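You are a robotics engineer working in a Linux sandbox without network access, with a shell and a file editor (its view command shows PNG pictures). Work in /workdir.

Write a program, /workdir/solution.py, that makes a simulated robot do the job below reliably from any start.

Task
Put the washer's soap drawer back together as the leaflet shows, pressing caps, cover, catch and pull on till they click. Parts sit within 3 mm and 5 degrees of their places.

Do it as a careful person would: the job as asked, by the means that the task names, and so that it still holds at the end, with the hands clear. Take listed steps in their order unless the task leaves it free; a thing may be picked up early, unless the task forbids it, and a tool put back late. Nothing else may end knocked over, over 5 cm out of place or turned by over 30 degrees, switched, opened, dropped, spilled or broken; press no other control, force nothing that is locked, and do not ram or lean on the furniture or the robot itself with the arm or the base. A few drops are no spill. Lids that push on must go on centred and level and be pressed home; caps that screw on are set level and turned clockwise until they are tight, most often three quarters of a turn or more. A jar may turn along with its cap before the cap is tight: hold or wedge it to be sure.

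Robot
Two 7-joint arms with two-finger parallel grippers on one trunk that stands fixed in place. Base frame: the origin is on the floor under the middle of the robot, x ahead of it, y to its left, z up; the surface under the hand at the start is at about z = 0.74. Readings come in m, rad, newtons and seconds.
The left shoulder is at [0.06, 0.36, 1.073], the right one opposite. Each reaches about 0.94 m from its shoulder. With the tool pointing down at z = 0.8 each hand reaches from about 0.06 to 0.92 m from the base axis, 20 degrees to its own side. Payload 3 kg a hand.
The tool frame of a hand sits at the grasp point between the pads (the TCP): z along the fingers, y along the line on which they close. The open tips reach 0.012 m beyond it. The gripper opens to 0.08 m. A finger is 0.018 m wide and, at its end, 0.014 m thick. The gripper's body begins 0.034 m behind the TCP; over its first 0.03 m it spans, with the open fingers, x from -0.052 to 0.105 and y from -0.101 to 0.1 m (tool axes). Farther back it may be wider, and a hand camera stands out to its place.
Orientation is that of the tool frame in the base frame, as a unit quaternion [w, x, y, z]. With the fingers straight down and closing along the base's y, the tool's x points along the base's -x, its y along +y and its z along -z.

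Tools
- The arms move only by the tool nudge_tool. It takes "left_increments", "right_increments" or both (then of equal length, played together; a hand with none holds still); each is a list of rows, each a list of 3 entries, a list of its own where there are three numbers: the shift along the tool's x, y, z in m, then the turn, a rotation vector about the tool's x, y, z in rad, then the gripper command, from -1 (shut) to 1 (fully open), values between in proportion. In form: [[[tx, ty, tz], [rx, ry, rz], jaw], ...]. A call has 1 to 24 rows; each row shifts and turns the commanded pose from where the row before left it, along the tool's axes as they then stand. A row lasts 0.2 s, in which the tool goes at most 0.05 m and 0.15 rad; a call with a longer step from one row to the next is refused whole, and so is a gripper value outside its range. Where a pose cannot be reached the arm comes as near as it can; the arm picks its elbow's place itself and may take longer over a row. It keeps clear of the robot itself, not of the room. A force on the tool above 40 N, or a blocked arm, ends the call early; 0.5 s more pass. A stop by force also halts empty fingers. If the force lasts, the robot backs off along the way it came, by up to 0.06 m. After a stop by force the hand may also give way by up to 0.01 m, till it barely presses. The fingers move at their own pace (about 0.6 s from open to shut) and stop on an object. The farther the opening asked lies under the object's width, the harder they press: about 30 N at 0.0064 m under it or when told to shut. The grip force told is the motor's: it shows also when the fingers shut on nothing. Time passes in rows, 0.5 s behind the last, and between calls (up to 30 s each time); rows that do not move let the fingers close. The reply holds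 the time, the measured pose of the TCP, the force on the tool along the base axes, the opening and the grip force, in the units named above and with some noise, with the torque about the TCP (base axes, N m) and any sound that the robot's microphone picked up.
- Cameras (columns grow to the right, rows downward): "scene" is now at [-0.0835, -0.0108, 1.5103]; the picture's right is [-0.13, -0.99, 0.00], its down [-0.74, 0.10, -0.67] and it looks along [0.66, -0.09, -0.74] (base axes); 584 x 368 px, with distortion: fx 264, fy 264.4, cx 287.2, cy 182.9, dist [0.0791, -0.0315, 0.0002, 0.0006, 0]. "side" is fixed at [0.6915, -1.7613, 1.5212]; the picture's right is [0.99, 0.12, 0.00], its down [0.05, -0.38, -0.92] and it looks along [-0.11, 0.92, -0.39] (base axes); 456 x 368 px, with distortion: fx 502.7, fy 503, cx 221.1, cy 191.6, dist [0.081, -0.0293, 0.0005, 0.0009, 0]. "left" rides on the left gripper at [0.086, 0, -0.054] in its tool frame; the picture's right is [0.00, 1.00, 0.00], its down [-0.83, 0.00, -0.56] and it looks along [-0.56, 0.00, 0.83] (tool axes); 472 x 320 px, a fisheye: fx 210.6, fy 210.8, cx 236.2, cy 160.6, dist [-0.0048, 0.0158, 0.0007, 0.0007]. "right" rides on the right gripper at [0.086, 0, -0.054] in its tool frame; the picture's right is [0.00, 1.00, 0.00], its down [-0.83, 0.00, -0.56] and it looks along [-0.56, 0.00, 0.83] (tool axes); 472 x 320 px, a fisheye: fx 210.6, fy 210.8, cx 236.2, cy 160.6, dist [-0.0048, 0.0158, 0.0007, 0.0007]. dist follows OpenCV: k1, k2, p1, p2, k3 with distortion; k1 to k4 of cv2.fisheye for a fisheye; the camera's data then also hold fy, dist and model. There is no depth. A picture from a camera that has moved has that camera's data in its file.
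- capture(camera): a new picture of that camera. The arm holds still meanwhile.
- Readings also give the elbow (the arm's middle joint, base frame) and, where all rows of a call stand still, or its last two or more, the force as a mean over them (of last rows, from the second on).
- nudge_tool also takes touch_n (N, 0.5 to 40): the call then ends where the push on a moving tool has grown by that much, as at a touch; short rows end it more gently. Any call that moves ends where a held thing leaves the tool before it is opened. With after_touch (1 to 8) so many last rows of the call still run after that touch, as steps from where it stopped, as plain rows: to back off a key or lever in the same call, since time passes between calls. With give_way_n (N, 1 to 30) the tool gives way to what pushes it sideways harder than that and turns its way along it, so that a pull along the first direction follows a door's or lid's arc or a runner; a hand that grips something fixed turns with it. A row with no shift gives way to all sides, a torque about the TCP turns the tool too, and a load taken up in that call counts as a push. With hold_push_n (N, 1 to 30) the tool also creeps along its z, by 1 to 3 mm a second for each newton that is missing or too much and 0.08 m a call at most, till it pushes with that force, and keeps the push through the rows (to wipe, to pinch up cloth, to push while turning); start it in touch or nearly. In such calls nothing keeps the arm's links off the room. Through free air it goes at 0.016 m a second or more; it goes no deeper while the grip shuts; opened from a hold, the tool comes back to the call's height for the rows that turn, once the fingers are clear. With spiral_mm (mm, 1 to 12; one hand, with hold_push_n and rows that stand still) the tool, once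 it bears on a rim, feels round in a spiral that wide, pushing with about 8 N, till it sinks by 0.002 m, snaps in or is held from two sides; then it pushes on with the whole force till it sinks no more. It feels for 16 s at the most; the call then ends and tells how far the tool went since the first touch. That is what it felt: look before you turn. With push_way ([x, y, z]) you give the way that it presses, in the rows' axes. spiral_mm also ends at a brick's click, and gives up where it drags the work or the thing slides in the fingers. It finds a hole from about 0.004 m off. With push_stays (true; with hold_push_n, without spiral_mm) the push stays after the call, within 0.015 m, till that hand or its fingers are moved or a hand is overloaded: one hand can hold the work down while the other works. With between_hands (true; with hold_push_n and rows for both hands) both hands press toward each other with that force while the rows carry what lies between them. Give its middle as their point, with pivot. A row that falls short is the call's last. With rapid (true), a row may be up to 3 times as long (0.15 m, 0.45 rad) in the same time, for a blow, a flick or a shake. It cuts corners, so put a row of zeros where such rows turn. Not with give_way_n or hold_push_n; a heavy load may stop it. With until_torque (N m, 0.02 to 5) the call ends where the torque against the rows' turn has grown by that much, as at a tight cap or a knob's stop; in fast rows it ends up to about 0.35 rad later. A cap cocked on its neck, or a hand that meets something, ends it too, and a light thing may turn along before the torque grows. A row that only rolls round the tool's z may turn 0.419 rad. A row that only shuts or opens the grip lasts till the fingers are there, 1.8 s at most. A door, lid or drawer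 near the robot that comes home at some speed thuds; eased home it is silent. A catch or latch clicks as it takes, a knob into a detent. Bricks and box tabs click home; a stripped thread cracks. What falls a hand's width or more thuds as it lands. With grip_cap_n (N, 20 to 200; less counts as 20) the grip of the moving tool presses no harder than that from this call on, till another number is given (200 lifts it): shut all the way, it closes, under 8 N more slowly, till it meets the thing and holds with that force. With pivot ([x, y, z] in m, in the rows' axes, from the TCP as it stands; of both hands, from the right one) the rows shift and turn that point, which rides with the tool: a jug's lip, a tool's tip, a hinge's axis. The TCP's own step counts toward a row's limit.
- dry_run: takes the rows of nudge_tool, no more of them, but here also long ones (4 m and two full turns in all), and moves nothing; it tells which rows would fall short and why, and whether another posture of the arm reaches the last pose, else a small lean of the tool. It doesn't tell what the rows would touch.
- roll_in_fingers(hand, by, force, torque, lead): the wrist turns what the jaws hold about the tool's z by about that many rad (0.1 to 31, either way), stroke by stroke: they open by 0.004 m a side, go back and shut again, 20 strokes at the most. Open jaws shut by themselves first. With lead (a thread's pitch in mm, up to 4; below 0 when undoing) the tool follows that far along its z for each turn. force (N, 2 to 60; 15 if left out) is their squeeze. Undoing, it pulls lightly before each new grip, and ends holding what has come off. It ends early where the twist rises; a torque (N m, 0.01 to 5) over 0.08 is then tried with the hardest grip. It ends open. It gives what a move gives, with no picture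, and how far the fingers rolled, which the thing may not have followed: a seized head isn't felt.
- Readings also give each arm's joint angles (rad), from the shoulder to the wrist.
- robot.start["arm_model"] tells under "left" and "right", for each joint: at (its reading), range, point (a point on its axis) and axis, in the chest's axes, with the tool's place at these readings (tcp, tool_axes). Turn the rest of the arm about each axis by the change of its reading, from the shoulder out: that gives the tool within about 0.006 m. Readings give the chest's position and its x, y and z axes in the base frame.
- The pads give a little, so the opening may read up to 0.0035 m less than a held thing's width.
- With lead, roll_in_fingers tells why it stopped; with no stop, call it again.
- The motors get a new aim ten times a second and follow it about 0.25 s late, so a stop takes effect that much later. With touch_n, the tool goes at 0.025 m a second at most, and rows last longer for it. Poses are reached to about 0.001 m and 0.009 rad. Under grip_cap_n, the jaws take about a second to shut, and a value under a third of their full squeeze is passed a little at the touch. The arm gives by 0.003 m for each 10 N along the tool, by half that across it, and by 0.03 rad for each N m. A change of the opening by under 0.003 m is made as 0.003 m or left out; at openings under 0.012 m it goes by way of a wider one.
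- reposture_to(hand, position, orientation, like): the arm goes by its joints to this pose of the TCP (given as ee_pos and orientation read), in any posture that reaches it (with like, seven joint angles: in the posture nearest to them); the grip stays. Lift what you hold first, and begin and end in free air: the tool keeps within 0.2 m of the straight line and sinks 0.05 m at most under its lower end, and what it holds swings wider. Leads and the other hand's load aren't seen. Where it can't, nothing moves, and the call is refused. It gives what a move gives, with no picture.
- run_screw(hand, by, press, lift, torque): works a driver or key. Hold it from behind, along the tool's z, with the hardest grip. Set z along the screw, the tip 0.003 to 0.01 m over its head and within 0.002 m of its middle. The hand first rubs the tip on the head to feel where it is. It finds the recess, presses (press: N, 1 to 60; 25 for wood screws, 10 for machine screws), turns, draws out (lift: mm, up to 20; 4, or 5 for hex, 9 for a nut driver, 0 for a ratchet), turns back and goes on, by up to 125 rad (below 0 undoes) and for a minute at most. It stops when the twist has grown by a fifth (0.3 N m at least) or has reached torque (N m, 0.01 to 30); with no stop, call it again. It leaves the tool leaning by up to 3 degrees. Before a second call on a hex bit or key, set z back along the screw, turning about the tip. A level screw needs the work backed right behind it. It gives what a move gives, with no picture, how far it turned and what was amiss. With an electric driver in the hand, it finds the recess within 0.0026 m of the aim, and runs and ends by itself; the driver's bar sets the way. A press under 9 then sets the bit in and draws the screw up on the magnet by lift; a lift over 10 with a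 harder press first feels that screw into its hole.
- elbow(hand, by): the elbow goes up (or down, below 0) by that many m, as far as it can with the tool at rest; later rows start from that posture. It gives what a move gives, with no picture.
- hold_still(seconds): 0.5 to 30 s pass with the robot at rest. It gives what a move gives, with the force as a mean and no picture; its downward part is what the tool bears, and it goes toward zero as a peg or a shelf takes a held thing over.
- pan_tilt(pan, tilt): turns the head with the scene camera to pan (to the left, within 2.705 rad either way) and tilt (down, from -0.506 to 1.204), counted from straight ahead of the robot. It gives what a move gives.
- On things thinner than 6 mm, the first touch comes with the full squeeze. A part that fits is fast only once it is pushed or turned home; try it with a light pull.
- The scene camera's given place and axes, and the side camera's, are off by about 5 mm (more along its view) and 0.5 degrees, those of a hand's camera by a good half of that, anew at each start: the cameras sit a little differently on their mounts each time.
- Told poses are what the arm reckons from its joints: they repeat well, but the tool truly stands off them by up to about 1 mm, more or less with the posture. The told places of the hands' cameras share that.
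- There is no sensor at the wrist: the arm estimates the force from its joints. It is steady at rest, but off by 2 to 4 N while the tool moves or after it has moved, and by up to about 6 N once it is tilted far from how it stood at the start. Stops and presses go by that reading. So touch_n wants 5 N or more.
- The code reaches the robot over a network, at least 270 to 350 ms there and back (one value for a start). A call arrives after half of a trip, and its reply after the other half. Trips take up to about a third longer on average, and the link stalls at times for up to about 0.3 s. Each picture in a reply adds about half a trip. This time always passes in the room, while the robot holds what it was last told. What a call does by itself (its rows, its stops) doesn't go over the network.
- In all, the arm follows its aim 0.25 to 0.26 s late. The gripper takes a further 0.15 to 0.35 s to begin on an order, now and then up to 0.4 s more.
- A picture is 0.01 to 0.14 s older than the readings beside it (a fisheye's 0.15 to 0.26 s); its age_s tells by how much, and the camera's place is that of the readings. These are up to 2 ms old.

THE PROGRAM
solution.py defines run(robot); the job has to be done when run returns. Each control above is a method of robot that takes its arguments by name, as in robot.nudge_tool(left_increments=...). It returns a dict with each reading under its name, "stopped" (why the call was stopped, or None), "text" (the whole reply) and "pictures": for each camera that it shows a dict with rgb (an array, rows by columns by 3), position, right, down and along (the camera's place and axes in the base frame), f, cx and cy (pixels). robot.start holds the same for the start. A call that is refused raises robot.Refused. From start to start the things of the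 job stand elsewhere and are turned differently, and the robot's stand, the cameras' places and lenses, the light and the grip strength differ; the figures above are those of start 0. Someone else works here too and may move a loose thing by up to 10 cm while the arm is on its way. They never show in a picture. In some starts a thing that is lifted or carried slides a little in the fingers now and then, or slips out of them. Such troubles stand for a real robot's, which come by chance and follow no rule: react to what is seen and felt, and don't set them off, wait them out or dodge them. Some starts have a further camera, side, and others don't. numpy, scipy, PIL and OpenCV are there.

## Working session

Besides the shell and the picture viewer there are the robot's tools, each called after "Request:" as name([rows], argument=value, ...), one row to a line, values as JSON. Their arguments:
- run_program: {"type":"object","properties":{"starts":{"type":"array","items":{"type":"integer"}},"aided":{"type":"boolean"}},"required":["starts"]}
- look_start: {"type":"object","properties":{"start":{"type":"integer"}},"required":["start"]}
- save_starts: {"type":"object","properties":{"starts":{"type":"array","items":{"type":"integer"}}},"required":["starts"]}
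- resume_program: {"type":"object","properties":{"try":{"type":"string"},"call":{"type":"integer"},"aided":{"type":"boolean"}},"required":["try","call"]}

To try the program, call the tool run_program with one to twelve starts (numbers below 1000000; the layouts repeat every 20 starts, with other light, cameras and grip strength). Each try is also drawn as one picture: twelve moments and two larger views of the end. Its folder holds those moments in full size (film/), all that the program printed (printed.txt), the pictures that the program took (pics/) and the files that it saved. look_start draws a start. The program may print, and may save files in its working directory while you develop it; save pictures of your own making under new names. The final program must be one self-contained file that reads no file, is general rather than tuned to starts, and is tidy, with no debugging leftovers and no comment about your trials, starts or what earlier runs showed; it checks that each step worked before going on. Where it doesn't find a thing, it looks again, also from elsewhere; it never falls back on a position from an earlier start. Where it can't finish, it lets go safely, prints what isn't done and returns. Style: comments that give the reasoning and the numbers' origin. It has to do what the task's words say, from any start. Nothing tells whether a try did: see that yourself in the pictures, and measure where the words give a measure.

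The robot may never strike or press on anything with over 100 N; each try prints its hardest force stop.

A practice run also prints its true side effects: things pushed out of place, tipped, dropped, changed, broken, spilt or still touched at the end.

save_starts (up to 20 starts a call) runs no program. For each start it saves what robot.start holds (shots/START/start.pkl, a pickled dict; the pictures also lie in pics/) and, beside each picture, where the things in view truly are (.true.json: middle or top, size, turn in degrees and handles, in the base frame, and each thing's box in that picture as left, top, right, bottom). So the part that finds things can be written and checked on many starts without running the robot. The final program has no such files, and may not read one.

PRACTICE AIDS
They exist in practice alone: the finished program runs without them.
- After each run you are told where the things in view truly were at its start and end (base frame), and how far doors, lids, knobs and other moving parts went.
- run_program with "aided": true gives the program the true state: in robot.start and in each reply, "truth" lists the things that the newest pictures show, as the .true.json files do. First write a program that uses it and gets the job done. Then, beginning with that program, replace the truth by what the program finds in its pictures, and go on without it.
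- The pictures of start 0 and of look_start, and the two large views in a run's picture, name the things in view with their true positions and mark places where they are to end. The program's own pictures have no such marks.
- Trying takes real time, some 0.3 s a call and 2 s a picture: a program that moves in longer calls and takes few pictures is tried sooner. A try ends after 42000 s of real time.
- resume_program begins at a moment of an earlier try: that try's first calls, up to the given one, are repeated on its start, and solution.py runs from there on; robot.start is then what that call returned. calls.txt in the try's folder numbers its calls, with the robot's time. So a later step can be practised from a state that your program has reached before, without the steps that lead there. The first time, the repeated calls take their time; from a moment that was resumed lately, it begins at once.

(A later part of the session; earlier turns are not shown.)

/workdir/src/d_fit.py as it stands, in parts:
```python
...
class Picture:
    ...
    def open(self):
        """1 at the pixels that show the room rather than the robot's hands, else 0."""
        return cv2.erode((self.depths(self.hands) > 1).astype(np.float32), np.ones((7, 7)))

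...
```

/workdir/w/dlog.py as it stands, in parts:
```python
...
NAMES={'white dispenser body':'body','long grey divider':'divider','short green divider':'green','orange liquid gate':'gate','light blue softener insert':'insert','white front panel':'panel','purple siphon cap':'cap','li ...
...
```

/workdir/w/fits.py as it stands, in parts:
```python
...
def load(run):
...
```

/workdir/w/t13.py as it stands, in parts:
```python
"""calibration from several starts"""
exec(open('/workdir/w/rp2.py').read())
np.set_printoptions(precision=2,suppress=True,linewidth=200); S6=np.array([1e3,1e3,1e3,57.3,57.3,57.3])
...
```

```bash
cd /workdir; grep -E "relate fit" runs/016_start147/out.txt | awk '/\[(55|56|59|60|63)[0-9]\]/' | cut -c1-150; cat > w/seated.py <<'E'
"""last truth of each part: height over its seat and tilt"""
exec(open('/workdir/w/rp2.py').read())
for d in sorted(glob.glob(f'runs/{sys.argv[1]}*/log.pkl')):
    D,calls,_=load(d.split('/')[1]); last={}
    for n,e in calls.items():
        for t in e['out'].get('truth',[]):
            if NAMES.get(t['name']) in ('pull','panel','cover','catch','insert','green','gate','divider','body'): last[NAMES[t['name']]]=t
    print(d.split('/')[1],*[f"{k}:{t['foot_top_z'][0]-0.74:.3f}/{t['tilt']}".replace('0.0','') for k,t in last.items()])
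E
python3 w/seated.py 016; python3 w/fits.py 016_start147 562:100 639:100
```

```text
  [556] relate fit panel moved [ 0.3  0.4 -3.6  0.6 -0.4  0.2] sup [0.56 0.25] [285 253] err [ 0.6 -2.4  1.3]
  [556] relate fit body moved [ 0.7  0.2  0.1 -0.8 -0.   0. ] sup [0.64 0.32] [757 497] err [ 2.9  2.1 -1.5]
  [559] relate fit panel moved [ 0.2 -0.3  0.1  0.2  0.   0. ] sup [0.69 0.9 ] [282 272] err [ 0.5 -1.4 -0.2]
  [559] relate fit body moved [ 0.6 -0.1 -0.   0.   0.1 -0.1] sup [0.62 0.66] [724 506] err [ 2.6  0.7 -1.5]
  [562] relate fit panel moved [ 0.2 -0.2  0.2  0.3 -0.  -0. ] sup [0.69 0.88] [278 273] err [ 0.3 -2.1  0.4]
  [562] relate fit body moved [ 0.4 -0.2 -0.1 -0.3  0.1 -0.1] sup [0.69 0.66] [720 516] err [ 2.8  0.4 -1.8]
  [597] relate fit panel moved [ 0.3  0.6  3.4  0.2  0.4 -0. ] sup [0.68 0.22] [291 275] err [-0.4 -1.8  0.2]
  [597] relate fit body moved [-0.6 -0.5 -0.6 -0.6  0.1 -0. ] sup [0.67 0.65] [716 507] err [-2.9  7.8 -6.1]
  [600] relate fit panel moved [ 1.  -0.1  0.2 -0.4 -0.7  0.1] sup [0.52 0.89] [300 275] err [-1.2 -2.1 -1.4]
  [600] relate fit body moved [ 3.6  0.5  1.1  0.2 -0.   0.1] sup [0.71 0.62] [721 498] err [-2.2  4.5 -4.4]
  [603] relate fit panel moved [ 0.   0.3  0.2 -0.2  0.1  0. ] sup [0.75 0.88] [298 275] err [ 0.2 -1.8  0.2]
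  [603] relate fit body moved [ 1.2  1.6  1.2  1.3 -0.1  0.4] sup [0.77 0.65] [702 509] err [ 1.2  0.6 -0.5]
  [639] relate fit panel moved [ 0.3 -0.1 -0.1 -0.1 -0.   0. ] sup [0.75 0.9 ] [289 258] err [-0.  -1.9  0.6]
  [639] relate fit body moved [-0.2 -0.  -0.2  0.   0.1 -0. ] sup [0.87 0.7 ] [684 506] err [ 1.8 -1.7  0.3]
016_start141 body:00/0 divider:04/0 green:04/0 gate:03/1 insert:04/0 panel:00/1 cover:39/0 catch:36/0 pull:23/1
016_start144 body:00/0 divider:04/0 green:04/0 gate:03/1 insert:04/0 panel:00/1 cover:39/0 catch:36/0 pull:23/1
016_start146 body:00/0 divider:04/0 green:04/0 gate:03/1 insert:04/0 panel:00/0 cover:39/0 catch:00/0 pull:00/0
016_start147 body:00/0 divider:04/0 green:04/0 gate:03/1 insert:04/0 panel:00/1 cover:39/0 catch:36/0 pull:23/1
016_start149 body:00/0 divider:04/0 green:04/0 gate:03/1 insert:04/0 panel:00/1 cover:39/0 catch:36/0 pull:23/1
016_start151 body:00/0 divider:04/0 green:04/0 gate:03/1 insert:04/0 panel:00/1 cover:39/0 catch:36/0 pull:23/1
016_start152 body:00/0 divider:04/0 green:04/0 gate:03/1 insert:04/0 panel:00/1 cover:39/0 catch:36/0 pull:23/1
016_start154 body:00/0 divider:04/0 green:04/0 gate:03/1 insert:04/0 panel:00/1 cover:39/0 catch:36/0 pull:23/1
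016_start155 body:00/0 divider:04/0 green:04/0 gate:03/1 insert:04/0 panel:00/1 cover:39/0 catch:36/0 pull:24/1
016_start157 body:00/0 divider:04/0 green:04/0 gate:03/1 insert:04/0 panel:00/1 cover:39/0 catch:36/0 pull:23/1
016_start158 body:00/0 divider:04/0 green:04/0 gate:03/1 insert:04/0 panel:00/1 cover:39/0 catch:36/0 pull:23/1
```

View /workdir/w/m.png

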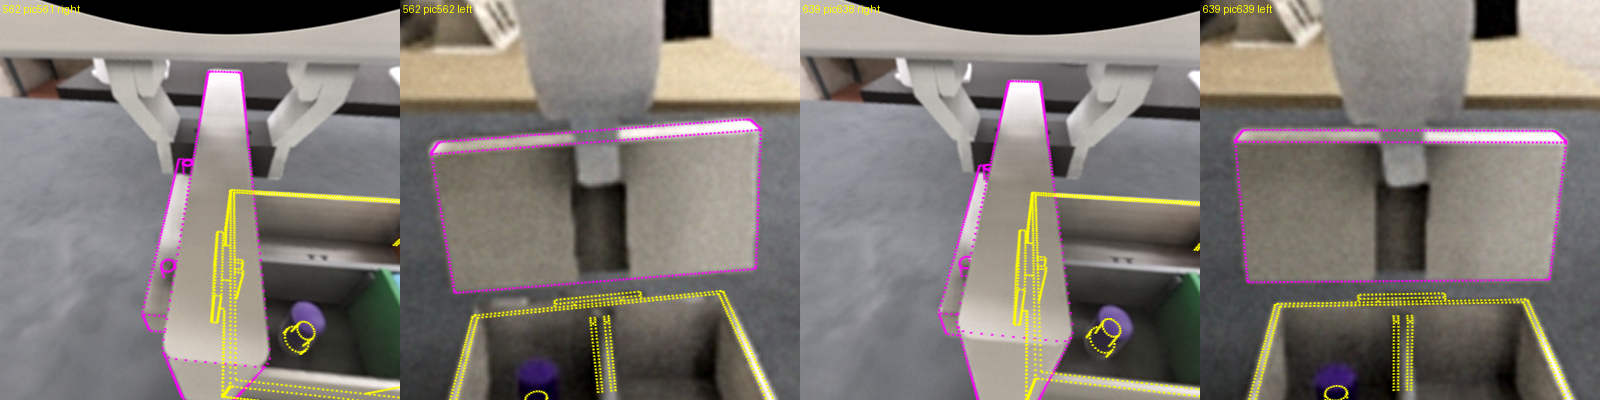

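```bash
cd /workdir && wc -l src/*.py && ls w runs | head -120 && cat w/build.py w/sub.py
```

```text
    88 src/a_geo.py
   179 src/b_shape.py
   125 src/c_parts.py
   300 src/d_fit.py
   106 src/e_arm.py
   239 src/f_move.py
   191 src/g_find.py
   267 src/h_plan.py
   335 src/i_look.py
   299 src/j_job.py
  2129 total
runs:
002_start7
003_start7
004_start12
005_start12
005_start8
007_start12
008_start0
009_start101
009_start102
009_start103
009_start104
009_start105
009_start106
009_start107
009_start108
009_start109
009_start110
010_start19
010_start4
011_start13
011_start16
011_start19
011_start4
012_start13
012_start19
012_start4
013_start0
013_start13
013_start16
013_start19
013_start4
013_start7
014_start121
014_start122
014_start123
014_start124
014_start125
014_start126
014_start127
014_start128
014_start129
014_start130
014_start131
014_start136
015_start0
016_start141
016_start144
016_start146
016_start147
016_start149
016_start151
016_start152
016_start154
016_start155
016_start157
016_start158

w:
base0.py
build.py
cal12.pkl
calls.py
cam.py
capend.py
ddrop.py
dlog.py
dtrace.py
fits.py
hv.py
layouts.pkl
layouts.py
leaf.png
leaf.py
lib.py
m.png
m1.png
m2.png
m3.png
meas.py
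meas2.py
mont.py
ov.py
plan_view.py
poses12.pkl
rp.py
rp2.py
scenes0.png
scenes1.png
seated.py
show.py
src_014
sub.py
sub2.py
sum.py
sv.py
t1.py
t10.py
t11.py
t12.py
t13.py
t14.py
t2.py
t3.py
t4.py
t5.py
t5.sh
t6.py
t7.py
t8.py
t9.py
tr.py
track.py
x_aided.py
x_survey.py
"""python3 w/build.py [dev files...]: joins src into solution.py, with dev files appended"""
import glob,sys
s=''.join(open(f).read() for f in sorted(glob.glob('/workdir/src/[a-z]_*.py')))
for f in sys.argv[1:]: s+='\n\n'+open(f'/workdir/w/{f}.py').read()
compile(s,'solution.py','exec'); open('/workdir/solution.py','w').write(s); print(len(s.splitlines()),'lines')
def sub(f,a,b):
    f='/workdir/'+(f if '/' in f else f'src/{f}.py'); s=open(f).read(); assert s.count(a)==1,(f,a[:60],s.count(a)); open(f,'w').write(s.replace(a,b))
def between(f,a,z,b):
    """replaces from a up to (not including) z"""
    f='/workdir/'+(f if '/' in f else f'src/{f}.py'); s=open(f).read(); assert s.count(a)==1,(f,a[:60],s.count(a)); i=s.index(a); j=s.index(z,i+1) if z else len(s); open(f,'w').write(s[:i]+b+s[j:])
```

```bash
cd /workdir && cat src/i_look.py
```

```text
# ----------------------------------------------------------------------------
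# Looking: where the things are, and how a part lies in the fingers.
# ----------------------------------------------------------------------------

# How far a pose may be off: along x, y and z in mm, then round them in degrees.
FLAT = (15, 15, 1.5, 0.2, 0.2, 10)
LOOSE = (15, 15, 4, 3, 3, 10)
FREE = (15, 15, 15, 20, 20, 20)
KNOWN = (3, 3, 0.6, 0.6, 0.6, 3)
SEATED = (0.7, 0.7, 0.1, 0.05, 0.05, 0.5)
IN_HAND = (4, 0.5, 4, 0.7, 6, 0.7)          # between the pads a part slides and swings, no more

TABLE = ((0.25, -0.8), (0.98, 0.8))         # the part of the table that the hands can reach
LEAFLET_AT = 1.15                           # how far ahead the leaflet may stand
MOVED = 0.12                                # how far someone may have moved a thing, and a bit
# Shares of a thing's edges. A dim part between the fingers shows a good third of them, a part in the
# body over half, and one that lies in the open 0.7 and more.
DIM, SEEN, SURE, PLAIN = 0.25, 0.42, 0.55, 0.68

# Large things come first, so that they account for their edges before the small ones are sought.
SEARCH_ORDER = ("leaflet", "body", "rack", "panel", "insert", "cover", "green", "gate", "catch",
                "cap1", "cap2", "divider", "pull")

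# From where the cameras survey the table, 0.3 m over it: the views overlap by more than half.
OUTLOOKS = {"left": ((0.42, 0.44), (0.65, 0.44), (0.65, 0.15), (0.42, 0.15)),
            "right": ((0.42, -0.48), (0.65, -0.48), (0.65, -0.16), (0.42, -0.16))}

# A pose that pictures speak for: the share of its edges that they show, and how much edge that is.
Sighting = namedtuple("Sighting", "merit amount T")
NOTHING = Sighting(0, 0, None)


def best_of(sightings):
    """The share counts most. But a tub fits the outline of one upside down too, and shows more."""
    return max(sightings, key=lambda sighting: sighting.merit ** 3 * sighting.amount, default=NOTHING)


def among(name, T, poses):
    return any(np.linalg.norm(middle_of(name, T) - middle_of(name, B)) < 0.03 for B in poses)


class Eyes:
    """Keeps the poses of the things up to date."""

    def __init__(self, hands):
        self.hands, self.things = hands, hands.things
        self.fitted = {}                    # poses in the body's frame of the parts that are in it
        self.facing = None                  # which way the body points, once that is certain
        self.missed = {}                    # for a part, the poses at which a close look did not find it
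        self.surveys = 0

    @property
    def aside(self):
        """0, 1 and -1 by turns: after each survey the things are looked at from other places."""
        return (-1, 0, 1)[self.surveys % 3]

    def with_parts(self, name, T):
        return {name: T, **{part: T @ place for part, place in self.fitted.items() if name == "body"}}

    def note(self, name, T):
        self.things.update(self.with_parts(name, T))

    def fit_in(self, name):
        """Notes a part as fitted. It sits level on its seat, but with some play to the sides."""
        seat = seat_of(self.things, name)
        twin = min(self.things[name] @ twins(name), key=lambda twin: apart(twin, seat)[1])
        self.fitted[name] = inv(self.things["body"]) @ nudged(seat, step_between(seat, twin) * [1, 1, 0, 0, 0, 1])
        self.note("body", self.things["body"])

    # -- reading pictures ------------------------------------------------------

    def fit(self, guesses, pictures, **how):
        things, names = dict(self.things), [guess.name for guess in guesses]
        for guess in guesses:
            things.update(self.with_parts(guess.name, guess.T))
        adjust(guesses, pictures, [solids_of({**things, **p.loads}, names) + p.hands for p in pictures], **how)

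    def judge(self, name, T, pictures, spread=FLAT, wary=True):
        """Fits a thing, starting at T, to the four nearest pictures.

        A freer pose always fits a little better, so it has to fit clearly better. To the wary, an
        edge that another thing accounts for is no evidence.
        """
        middle = middle_of(name, T)
        near = sorted(((np.linalg.norm(p.camera[:3, 3] - middle), i) for i, p in enumerate(pictures)
                       if p.inside(p.project(middle))))[:4]
        if not near:
            return NOTHING
        guess, pictures = Guess(name, T, spread), [pictures[i] for _, i in near]
        self.fit([guess], pictures, reaches=(3, 2, 2, 2) if spread is KNOWN else (10, 7, 5, 3, 2, 2),
                 slack=[0.6] * len(near))
        others = {n: B for n, B in self.things.items() if n not in self.with_parts(name, T)}
        found, sought = 0, 15
        for picture, (edge_marks, weights) in zip(pictures, guess.edges):
            own = ~picture.claimed(edge_marks, others if wary else {})
            found, sought = found + weights[own].sum(), sought + np.where(own, 1, 0.3).sum()
        merit = found / sought + socket_evidence(name, guess.T, pictures, solids_of(others))
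        merit += {KNOWN: 0.04, FLAT: 0, LOOSE: -0.04, FREE: -0.05}[spread]
        return Sighting(merit, np.mean(guess.sought * [far for far, _ in near]), guess.T)

    def search(self, name, pictures, area, count, enough, shunned=()):
        """Tries the ways in which a thing may lie on the table or stand in the rack, the usual first."""
        relief = self.hands.relief(**dict.fromkeys(self.with_parts(name, np.eye(4))))
        racked = [shift(z=SHAPES["rack"].hi[2])] if name in ("green", "gate") else []
        best = NOTHING
        for rest in racked + rests(kind(name)):
            tries = proposals(name, raised(rest, self.hands.table), pictures, area, relief, count)
            tries = [T for T in tries if not among(name, T, shunned)]
            if name == "body" and self.facing is not None:
                tries = [T for T in tries if T[:3, 0] @ self.facing > 0]
            best = best_of([best] + [self.judge(name, T, pictures) for T in tries])
            if best.merit > enough:
                break
        if best.T is None:
            return best
        # An edge is easily taken for its neighbour, so the fit is tried from 7 mm to each side too.
        ways = [way for way in np.r_[best.T.T[:3, :3], -best.T.T[:3, :3]] if abs(way[2]) < 0.7]
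        return best_of([best] + [self.judge(name, shift(*7 * MM * way) @ best.T, pictures) for way in ways])

    def recheck(self, name, T, pictures, wary=True):
        """The best fit near a pose."""
        spreads = (KNOWN, FLAT, LOOSE) if name in SEATS else (FLAT,)
        return best_of(self.judge(name, T, pictures, spread, wary) for spread in spreads if T is not None)

    def recognise(self, names, pictures):
        """Finds these things in the pictures: where they were last, or else anywhere on the table."""
        lost = []
        for name in names:
            sighting = self.recheck(name, self.things.get(name), pictures)
            if sighting.merit > SURE:
                self.note(name, sighting.T)
            else:
                lost.append((name, sighting))
                self.things.pop(name, None)
        for name, sighting in lost:
            area = TABLE if name in SEATS else (TABLE[0], (LEAFLET_AT, TABLE[1][1]))
            sighting = best_of([sighting, self.search(name, pictures, area, 4, SURE, self.missed.get(name, ()))])
            if sighting.merit > SEEN:
                self.note(name, sighting.T)

    def nearby(self, name, pictures, enough):
        """Seeks a thing where it is thought to be, then on the table as far off as it may be moved."""
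        best = self.recheck(name, self.things[name], pictures)
        if best.merit < enough:
            middle = middle_of(name, self.things[name])[:2]
            found = self.search(name, pictures, (middle - MOVED, middle + MOVED), 2, np.inf)
            best = best_of([best, found, self.recheck(name, found.T, pictures)])
        return best

    def fallen(self, name, pictures):
        """Seeks a part in any pose. Its block is the same from four sides, so each of them is tried."""
        shape, others = shape_of(name), {n: T for n, T in self.things.items() if n != name}
        block = shift(*np.mean(shape.block, 0))
        flips = [block @ turn(*np.pi * axis) @ inv(block) for axis in np.r_[np.zeros((1, 3)), np.eye(3)]]
        poses = fallen_poses(name, pictures, others, self.hands.relief(**{name: None}),
                             middle_of(name, self.things[name]), MOVED)
        return best_of(self.judge(name, T @ flip, pictures, FREE)
                       for T in poses for flip in flips[:2 if len(twins(name)) > 1 else 4])

    def accept(self, name, sighting):
        if sighting.merit < SEEN:
            raise Trouble(f"the {kind(name)} is not where it was")
        self.note(name, sighting.T)

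    def locate_body(self, pictures):
        self.accept("body", self.nearby("body", pictures, SURE))

    def in_fingers(self, hand, pictures, slack=None):
        """Finds how a part lies in the fingers; it may have slid or swung since it was taken."""
        load, tool, tries = self.hands.held[hand], self.hands.tool(hand), []
        was = tool @ inv(squared(load.grip, load.grasp))
        slides = [(0, 0, 0), (0, 6, 0), (6, 0, 0), (-6, 0, 0), (0, 12, 0)]
        for x, z, swing in slides + [(0, z, swing) for swing in (8, -8, 16, -16, 28, -28) for z in (0, 7)]:
            slide = shift(x * MM, 0, PAD + z * MM) @ turn(y=swing * DEG) @ shift(z=-PAD)
            guess = Guess(load.name, tool @ slide @ inv(tool) @ was, IN_HAND, tool)
            self.fit([guess], pictures, reaches=(10, 7, 5, 3, 2, 2), slack=slack)
            # Between like fits the nearer one wins: each 10 mm cost 0.03.
            tries.append(Sighting(guess.support - 3 * farthest(load.name, guess.T, was), 1, guess.T))
            if best_of(tries).merit > SURE and len(tries) >= len(slides):
                break
        if best_of(tries).merit < DIM:
            raise Trouble(f"the {kind(load.name)} is not seen in the fingers")
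        self.hands.held[hand] = load._replace(grasp=inv(best_of(tries).T) @ tool)

    def relate(self, hand, base, pictures):
        """Fits the part in a hand, the body and the part's base in it, all in the same pictures.

        The second camera rides on the other arm, so its place is 2 mm in doubt until the body fixes it.
        """
        hands, tool = self.hands, self.hands.tool(hand)
        body = Guess("body", self.things["body"], FLAT)
        self.fit([body], pictures, reaches=(5, 3, 2, 2), slack=(0.2, 2))
        self.note("body", body.T)
        pictures[-1].settle()
        self.in_fingers(hand, pictures)
        load = hands.held[hand]
        guesses = [Guess(load.name, tool @ inv(load.grasp), IN_HAND, tool), Guess("body", body.T, FLAT)]
        guesses += [Guess(base, self.things[base], SEATED)] * (base != "body")
        self.fit(guesses, pictures, reaches=(3, 2, 2), slack=(0.2, 1))
        if guesses[1].support < SEEN:
            raise Trouble("the body is not where it was")
        if base != "body":
            self.fitted[base] = inv(guesses[1].T) @ guesses[2].T
        self.note("body", guesses[1].T)
        hands.held[hand] = load._replace(grasp=inv(guesses[0].T) @ tool)

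    # -- going to look ---------------------------------------------------------

    def views(self, hand, name, T, dislike, slopes, distance, screens, asides=(0,)):
        """Free poses from which a hand's camera sees a thing, as (cost, pose, posture), the best first.

        dislike gives the cost of each heading. The lens is wide, so the thing may lie aside.
        """
        hands, shape = self.hands, shape_of(name)
        target, points = apply(T, shape.middle), apply(T, shape.skin[::max(1, len(shape.skin) // 50)])
        options = np.array([(heading, slope * DEG, far, aside * DEG) for heading in np.arange(-180, 180, 15) * DEG
                            for slope in slopes for far in distance + np.array([0, 0.05, 0.1]) for aside in asides])
        tools = np.array([viewpoint(target, *option) for option in options])
        postures, rooms = hands.arms[hand].solve(tools)
        costs = (dislike(options[:, 0]) + np.abs(options[:, 1] - slopes[0] * DEG) + 8 * options[:, 2]
                 + 0.6 * np.abs(options[:, 3]) + 0.1 * np.abs(postures[:, 6] - hands.joints(hand)[6])
                 + 2 * np.maximum(0, 0.3 - rooms))
        good = np.flatnonzero((rooms > EASE) & (hands.link_room(hand, postures) > 25 * MM)
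                              & (hands.clearance(hand, tools, 12) > 15 * MM))
        good = [i for i in good if hands.height(hand, tools[i]) > CRUISE - 10 * MM]
        for i in good:
            eye = (tools[i] @ LENS)[:3, 3]
            hidden = [solid.first_hit(apply(inv(B), eye), apply(inv(B), points)) < 0.99 for solid, B in screens]
            costs[i] += 3 * np.any(hidden, 0).mean()
        return [(costs[i], tools[i], postures[i]) for i in sorted(good, key=lambda i: costs[i])]

    def look(self, name, dislike, slopes, distance, sides=HANDS):
        """A picture of a thing, by the free hand that has the better view of it."""
        hands, T = self.hands, self.things[name]
        screens = solids_of(self.things, [name])
        options = []
        for hand in sides:
            fetching = 0.5 * (apart(hands.tool(hand), hands.home(hand))[0] < 0.02) + 5 * bool(hands.held[hand])
            options += [(cost + fetching, hand, tool) for cost, tool, _ in
                        self.views(hand, name, T, dislike, slopes, distance, screens)[:5]]
        for _, hand, tool in sorted(options, key=lambda option: option[0]):
            hands.park(other(hand))
            poses = hands.clear_way(hand, tool)
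            if poses:
                hands.follow(hand, poses)
                return hands.picture(hand)
        raise Trouble(f"no view of the {kind(name)}")

    def watch(self, hand, name, T, dislike):
        """Brings a hand's camera to look at what the other hand holds; gives its way there, or None."""
        hands = self.hands
        others = hands.stance(other(hand))
        screens = solids_of(self.things) + others[1][:2]
        free = (tool for _, tool, q in self.views(hand, name, T, dislike, (30, 40, 22), 0.2, screens, (0, 30, -30))
                if hands.arm_room(hands.stance(hand, q, tool), others) >= FAR)
        for tool in islice(free, 25):
            poses = hands.clear_way(hand, tool)
            if poses:
                hands.follow(hand, poses)
                return poses
        return None

    def inspect(self, name, placed):
        """Finds a part exactly, from two sides, or from four if it is not plain to see.

        One view is along its z, to tell a cap's ends apart. A part that was placed in its seat
        shares many edges with its neighbours there. False if it was not where the cameras aimed.
        """
        T, far = self.things[name], 0.15 + 0.3 * shape_of(name).size
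        along = heading_of(T[:3, 2] if abs(T[2, 2]) < 0.7 else T[:3, 0]) + 15 * DEG * self.aside
        pictures = [self.look(name, lambda heading: 4 * np.sin(heading - along - quarter) ** 2, (50, 65), far)
                    for quarter in (0, np.pi / 2)]
        seated = off_seat(self.things, name).near
        if gap(shape_of(name), T, SHAPES["body"], self.things["body"], 0.05) < 0.05:
            place = inv(self.things["body"]) @ T
            self.locate_body(pictures)          # it is light and may have slid, taking the part along
            self.things[name] = self.things["body"] @ place if seated else T
        best = self.recheck(name, self.things[name], pictures, wary=False) if placed and seated else NOTHING
        if best.merit < PLAIN:
            best = best_of([best, self.nearby(name, pictures, SURE if seated else np.inf)])
        if best.merit < (SURE if seated else PLAIN):
            for first in [heading_of(picture.camera[:3, 2]) for picture in pictures]:
                pictures.append(self.look(name, lambda heading: np.cos(heading - first), (70, 85, 55), far))
            best = best_of([self.nearby(name, pictures, np.inf), self.fallen(name, pictures)])
        self.accept(name, best)
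        return among(name, T, [best.T])

    def calibrate(self):
        """Finds how the cameras sit on the hands: from three sides, the body must be in one place.

        The rim's two edges are easily confused, so the fit is begun from several places. Only its
        stubs and its rail tell the body's ends apart.
        """
        hands = self.hands
        for hand in HANDS:
            out = heading_of(self.things["body"][:3, 3] - hands.arms[hand].shoulder) + 20 * DEG * self.aside
            pictures = [self.look("body", lambda heading: np.abs(wrap(heading - out - side * DEG)), slopes, 0.2, [hand])
                        for side, slopes in ((-80, (60, 45)), (0, (85, 70, 55)), (80, (60, 45)))]
            self.locate_body(pictures)
            fits = []
            for half, way in product((0, np.pi), np.r_[np.zeros((1, 3)), np.eye(3), -np.eye(3)]):
                hands.mounts[hand] = shift(*way * MOUNT[:3])
                body = Guess("body", self.things["body"] @ turn(z=half), (15, 15, 2, 0.1, 0.1, 10))
                self.fit([body], pictures, reaches=(7, 5, 4, 3, 3, 2, 2), mount=hand)
                unlikely = 0.003 * np.sum((step_between(np.eye(4), hands.mounts[hand]) / MOUNT) ** 2)
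                fits.append((body.support - unlikely, np.min(body.found / (body.sought + 1)) - unlikely,
                             body.T, hands.mounts[hand]))
            _, worst, T, mount = max(fits, key=lambda fit: fit[0])
            hands.mounts[hand] = mount if worst > SURE else np.eye(4)
            if worst <= SURE:
                raise Trouble("the views of the body do not agree")
            self.note("body", T)
        hands.table, self.facing = T[2, 3], T[:3, 0]

    def survey(self):
        """Looks the whole table over, each time from other places, and finds all that is loose."""
        self.surveys += 1
        hands, pictures, aside = self.hands, [], self.aside
        for hand in HANDS:
            hands.park(other(hand))
            for x, y in OUTLOOKS[hand]:
                view = viewpoint(np.array([x, y - 0.08 * aside, hands.table + 0.3]), 25 * DEG * aside, 65 * DEG, 0)
                poses = hands.clear_way(hand, view)
                if poses:
                    hands.follow(hand, poses)
                    pictures.append(hands.picture(hand))
        self.recognise(SEARCH_ORDER[:2], pictures)
        if "body" not in self.things:
            raise Trouble("the body is nowhere to be seen")
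        if self.facing is None:
            self.calibrate()
        taken = [*self.fitted, *(load.name for load in hands.held.values() if load)]
        self.recognise([name for name in SEARCH_ORDER[2:] if name not in taken], pictures)
```

```bash
cd /workdir && cat src/j_job.py
```

```text
# ----------------------------------------------------------------------------
# The job.
# ----------------------------------------------------------------------------

HOVER = 62 * MM             # a part's foot waits 10 mm over the body's rim, where both cameras see it
STAND_OFF = 6 * MM          # there the pull hangs beside the panel's face, and keeps this far from it
PRESS = 25                  # N: the hardest push fit; with the stop's delay it stays under the 40 N limit
# A part is pressed in the middle of its top; the insert on its partition, and the pull 4.5 mm
# farther from the panel's face, which leaves room for the fingers (mm).
PRESS_AT = {"insert": (20.1, 0, 37), "pull": (4.5, 0, 20)}
# The seats forgive about 1 mm. Round the aim, four more tries are made at this radius (mm) and turn.
PECKS = ((1.2, 0), (1.4, 45), (2.4, 0), (2.4, 45))
ROUNDS = 20                 # carries, looks and fresh starts that one part may take


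class Job:
    def __init__(self, robot):
        self.robot, self.hands = robot, Hands(robot)
        self.eyes, self.things = Eyes(self.hands), self.hands.things
        self.unsure = True                  # whether the table has to be surveyed before going on
        self.home, self.presses = False, 0  # whether the part has clicked, or was felt to be right down
        self.mishaps = 0                    # since the last part was taken up
        self.losses = 0                     # surveys that have not found it
        self.placed = False                 # whether it was last let go at its seat

    # -- taking and letting go -------------------------------------------------

    def close_on(self, hand, name, grip, grasp):
        """Shuts the fingers; False, with them open again, if they do not hold the part's width."""
        hands = self.hands
        hands.jaws(hand, 0)
        if -min(4.5 * MM, grip.width / 2) < hands.opening(hand) - grip.width < 2.5 * MM:      # the pads give 3.5 mm
            hands.held[hand] = Load(name, grip, squared(grip, grasp))
            return True
        hands.jaws(hand, grip.opening)
        return False

    def pick(self, name, grip):
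        hands, hand = self.hands, grip.hand
        tool = grip.start @ grip.approach
        tips = fingers(WIDEST).lowest(tool)
        above = apply(grip.start, shape_of(name).corners)[:, 2].max() + 15 * MM - tips
        hands.travel(hand, raised(tool, max(above, hands.table + CRUISE - tips)))
        hands.jaws(hand, grip.opening)
        if hands.feel(hand, raised(tool, above)):
            raise Trouble("the fingers met something")
        part = Guess(name, grip.start, KNOWN)
        self.eyes.fit([part], [hands.picture(hand)], reaches=(6, 4, 3, 2, 2))
        if part.found.sum() < DIM * (part.sought.sum() - 20):
            raise Trouble(f"the {kind(name)} has been moved")
        tool = part.T @ grip.approach
        hands.line(hand, raised(tool, above))
        # Something as flat as a plate is taken with the fingertips just clear of the table, by feel.
        grazing = hands.height(hand, tool) < 2.5 * MM
        left = hands.sink(hand, tool, 8 * MM, 3 * MM * grazing)
        if left > 3 * MM:
            raise Trouble("the fingers met something")
        if grazing:
            hands.lift(hand, 0.5 * MM)
        if not self.close_on(hand, name, grip, grip.grasp if grip.askew else inv(part.T) @ hands.tool(hand)):
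            raise Trouble("the grasp missed")
        del self.things[name]
        hands.lift(hand, 0.03)

    def release(self, hand, T):
        hands, load = self.hands, self.hands.held[hand]
        hands.held[hand], self.things[load.name] = None, T
        hands.jaws(hand, max(load.grip.width + 6 * MM, NARROWEST))
        hands.rise(hand)

    def put_down(self, carry):
        hands, hand = self.hands, carry.grip.hand
        tool = carry.end @ carry.grip.grasp
        hands.travel(hand, raised(tool, CRUISE))
        if hands.sink(hand, tool, 8 * MM, 6 * MM, touch=5) > 20 * MM:
            raise Trouble("the place is taken")
        self.release(hand, carry.end)

    def hand_over(self, carry):
        hands, giver, taker = self.hands, carry.grip.hand, carry.taker.hand

        def meeting(back):
            return hands.tool(giver) @ inv(hands.held[giver].grasp) @ carry.taker.grasp @ shift(z=-back)

        hands.travel(giver, carry.end @ carry.grip.grasp)
        hands.jaws(taker, carry.taker.opening)
        hands.follow(taker, hands.clear_way(taker, meeting(0.1)))
        leaving = taker
        try:
            hands.line(taker, meeting(0.045))
            pictures = [hands.picture(hand) for hand in (giver, taker)]
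            self.eyes.in_fingers(giver, pictures, slack=(0.2, 2))
            part = Guess(carry.name, hands.tool(giver) @ inv(hands.held[giver].grasp), (2, 2, 2, 1, 1, 1))
            self.eyes.fit([part], pictures, reaches=(5, 3, 2, 2), slack=[2, 0.2])
            tool = part.T @ carry.taker.grasp
            hands.line(taker, tool @ shift(z=-0.035))
            if hands.feel(taker, tool) or not self.close_on(taker, carry.name, carry.taker, carry.taker.grasp):
                raise Trouble("the other hand missed the part")
            leaving, hands.held[giver] = giver, None
            hands.jaws(giver, carry.grip.width + 20 * MM)
        finally:
            hands.line(leaving, hands.tool(leaving) @ shift(z=-0.1))
        hands.rise(giver)
        hands.park(giver)

    # -- fitting ---------------------------------------------------------------

    def align(self, carry):
        """Holds a part over its seat, going by two cameras that see both it and the body.

        Gives the part's pose at the seat.
        """
        hands, eyes, name, hand = self.hands, self.eyes, carry.name, carry.grip.hand
        base = SEATS[name].base
        place = inv(self.things[base]) @ carry.end

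        def waiting():
            end = self.things[base] @ shift(x=STAND_OFF * (name == "pull")) @ place
            return raised(end, hands.table + HOVER - end[2, 3])

        def approach():
            if hands.feel(hand, waiting() @ hands.held[hand].grasp, touch=8):
                raise Trouble("something is in the way")

        hands.travel(hand, raised(waiting() @ hands.held[hand].grasp, 30 * MM))
        picture = hands.picture(hand)
        eyes.in_fingers(hand, [picture])
        eyes.locate_body([picture])
        hands.travel(hand, raised(waiting() @ hands.held[hand].grasp, 25 * MM))
        approach()
        # The hand's own camera shows least well what lies along its view: the other looks across it.
        across = heading_of(hands.tool(hand)[:3, 1])
        way = eyes.watch(other(hand), name, waiting(), lambda heading: 2 * np.sin(heading - across) ** 2)
        for _ in range(3):
            eyes.relate(hand, base, [hands.picture(h) for h in (hand, other(hand))[:1 + bool(way)]])
            if farthest(name, hands.tool(hand) @ inv(hands.held[hand].grasp), waiting()) < 2 * MM:
                break
            approach()
        if way:
            hands.follow(other(hand), way[::-1])
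        return self.things[base] @ place

    def enter(self, name, hand, end, offsets):
        """Lowers a part toward its seat, aimed off by one offset after the other, till it goes in.

        Gives the height that is left, or None. A part that stops midway has swung in the fingers.
        """
        hands, travel = self.hands, SEATS[name].travel * MM
        tool, clicks, left = end @ hands.held[hand].grasp, hands.clicks, travel + 1 * MM
        for offset in offsets:
            aim = shift(*end[:3, :3] @ offset) @ tool
            if offset.any():
                hands.lift(hand, 4 * MM)
                hands.line(hand, raised(aim, left + 4 * MM))
            left = hands.sink(hand, aim, left + 1 * MM, 4 * MM, touch=7, speed=0.015)
            if left < np.clip(0.6 * travel, 5 * MM, 11 * MM) or hands.clicks > clicks:
                return left
            if left < travel - 6 * MM:
                break
        hands.line(hand, raised(hands.tool(hand), hands.table + HOVER - end[2, 3] - left), 0.03)
        return None

    def insert(self, carry):
        """Puts a part into its seat. Where it stands on an edge, it feels round for the way in."""
        hands, name, hand = self.hands, carry.name, carry.grip.hand
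        for radius, first in PECKS:
            end, clicks = self.align(carry), hands.clicks
            if name == "pull":
                tool = end @ hands.held[hand].grasp
                hands.feel(hand, raised(tool, hands.tool(hand)[2, 3] - tool[2, 3]), speed=0.015)
                hands.sink(hand, tool, 1 * MM, speed=0.015)
                self.placed = True
                return self.release(hand, seat_of(self.things, name))
            ring = [radius * MM * turn(z=(first + heading) * DEG)[:3, 0] for heading in (90, 270, 0, 180)]
            left = self.enter(name, hand, end, [np.zeros(3), *ring])
            if left is not None:
                if kind(name) in CLICKING and hands.clicks == clicks:
                    hands.feel(hand, raised(hands.tool(hand), -left - 12 * MM), PRESS, 0.01)
                self.home = hands.clicks > clicks if kind(name) in CLICKING else left < 2.5 * MM
                self.placed = True
                return self.release(hand, end)
            carry = carry._replace(end=end)
        raise Trouble("the part does not go in")

    def press(self, name):
        """Presses a part home with the tips of the shut fingers."""
        hands, seat = self.hands, seat_of(self.things, name)
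        top = np.array(PRESS_AT.get(name, (0, 0, shape_of(name).hi[2] / MM))) * MM + (0, 0, TIP)
        spot = apply(raised(seat, off_seat(self.things, name).up), top)
        tools = np.array([shift(*spot) @ turn(z=heading_of(seat[:3, 0]) + yaw * DEG) @ DOWN for yaw in range(0, 360, 30)])
        relief, planner = hands.relief(**{name: None}), Planner(hands, name)
        room = np.minimum(relief.clearance(fingers(0), tools, 1), relief.clearance(PALM, tools, 5))
        efforts = np.array([planner.efforts(hand, tools, room > 3 * MM) for hand in HANDS])
        if not np.isfinite(efforts).any():
            raise Trouble("no room to press")
        side, i = np.unravel_index(np.argmin(efforts), efforts.shape)
        hand, clicks = HANDS[side], hands.clicks
        hands.travel(hand, raised(tools[i], CRUISE - hands.height(hand, tools[i])))
        hands.jaws(hand, 0)
        if hands.sink(hand, tools[i], 5 * MM, 6 * MM) < -5 * MM and hands.clicks == clicks:
            self.placed = False
            raise Trouble("there is nothing to press")
        clicking = kind(name) in CLICKING
        hands.feel(hand, raised(hands.tool(hand), -20 * MM), PRESS + 2 * self.presses if clicking else 12, 0.01)
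        self.home = hands.clicks > clicks if clicking else (hands.tool(hand)[2, 3] - apply(seat, top)[2]) < 2.5 * MM
        self.presses += 1
        hands.rise(hand)

    def carry_on(self, name, load):
        """The next carry for a part that is in a hand. After two mishaps with it, it is laid down."""
        planner, grips = Planner(self.hands, load.name), [load.grip._replace(askew=False)]
        carry = load.name == name and self.mishaps < 2 and planner.toward_seat(grips)
        carry = carry or planner.aside([load.grip._replace(grasp=load.grasp)])
        if not carry:
            raise Trouble("nowhere to put the part")
        return carry

    def find(self, name):
        """Looks closely at a part. Where it is not, no survey is to find it again."""
        eyes = self.eyes
        try:
            if not eyes.inspect(name, self.placed):
                eyes.inspect(name, self.placed)
            eyes.missed.pop(name, None)
        except Trouble:
            T, missed = self.things.pop(name), eyes.missed.setdefault(name, [])
            missed += [T] * (not among(name, T, missed))
            raise

    def advance(self, name):
        """Does the next thing that a part needs; True once it is seen to sit in its place."""
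        hands, eyes = self.hands, self.eyes
        load = next((load for load in hands.held.values() if load), None)
        if load:
            carry = self.carry_on(name, load)
        else:
            self.find(name)
            near, up, angle = off_seat(self.things, name)
            if near:
                # A click may have gone unheard: then the part stays right down under hard presses.
                if (self.home and up < 4 * MM and angle < 5 * DEG) or (self.presses >= 2 and up < 1.5 * MM):
                    eyes.fit_in(name)
                    return True
                if self.presses < 3:
                    self.press(name)
                    return False
            carry = next_carry(hands, name, [n for n in SEATS if n in self.things and n not in eyes.fitted])
            self.placed, self.home, self.presses, self.mishaps = False, False, 0, 0
            self.pick(carry.name, carry.grip)
        {"seat": self.insert, "table": self.put_down, "pass": self.hand_over}[carry.goal](carry)
        return False

    def look_round(self, name):
        """Surveys the table. A part that is not on it is sought by turns at its seat and where it was."""
        self.eyes.survey()
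        self.unsure = False
        if name not in self.things and not any(self.hands.held.values()):
            seat = seat_of(self.things, name)
            leads = [seat, *(T for T in self.eyes.missed.get(name, ()) if not among(name, T, [seat]))]
            self.things[name], self.losses = leads[self.losses % len(leads)], self.losses + 1

    def fit_part(self, name):
        self.placed, self.home, self.presses, self.losses = False, False, 0, 0
        for _ in range(ROUNDS):
            try:
                for hand in HANDS:
                    self.hands.rise(hand)
                if self.unsure:
                    self.look_round(name)
                if self.advance(name):
                    return True
            except Slip:
                pass
            except (Trouble, self.robot.Refused):
                self.unsure, self.mishaps = True, self.mishaps + 1
        return False

    def finish(self):
        """Lays down what is still held and takes the hands away."""
        hands = self.hands
        for hand in HANDS:
            try:
                if hands.held[hand]:
                    self.put_down(self.carry_on(None, hands.held[hand]))
                hands.rise(hand)
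                hands.park(hand)
            except (Trouble, self.robot.Refused) as trouble:
                print(f"The {hand} hand could not be put away: {trouble}.")


def run(robot):
    job = Job(robot)
    for step, name in enumerate(SEATS):
        if not job.fit_part(name):
            print(f"Not fitted: {', '.join(list(SEATS)[step:])}.")
            break
    job.finish()
```

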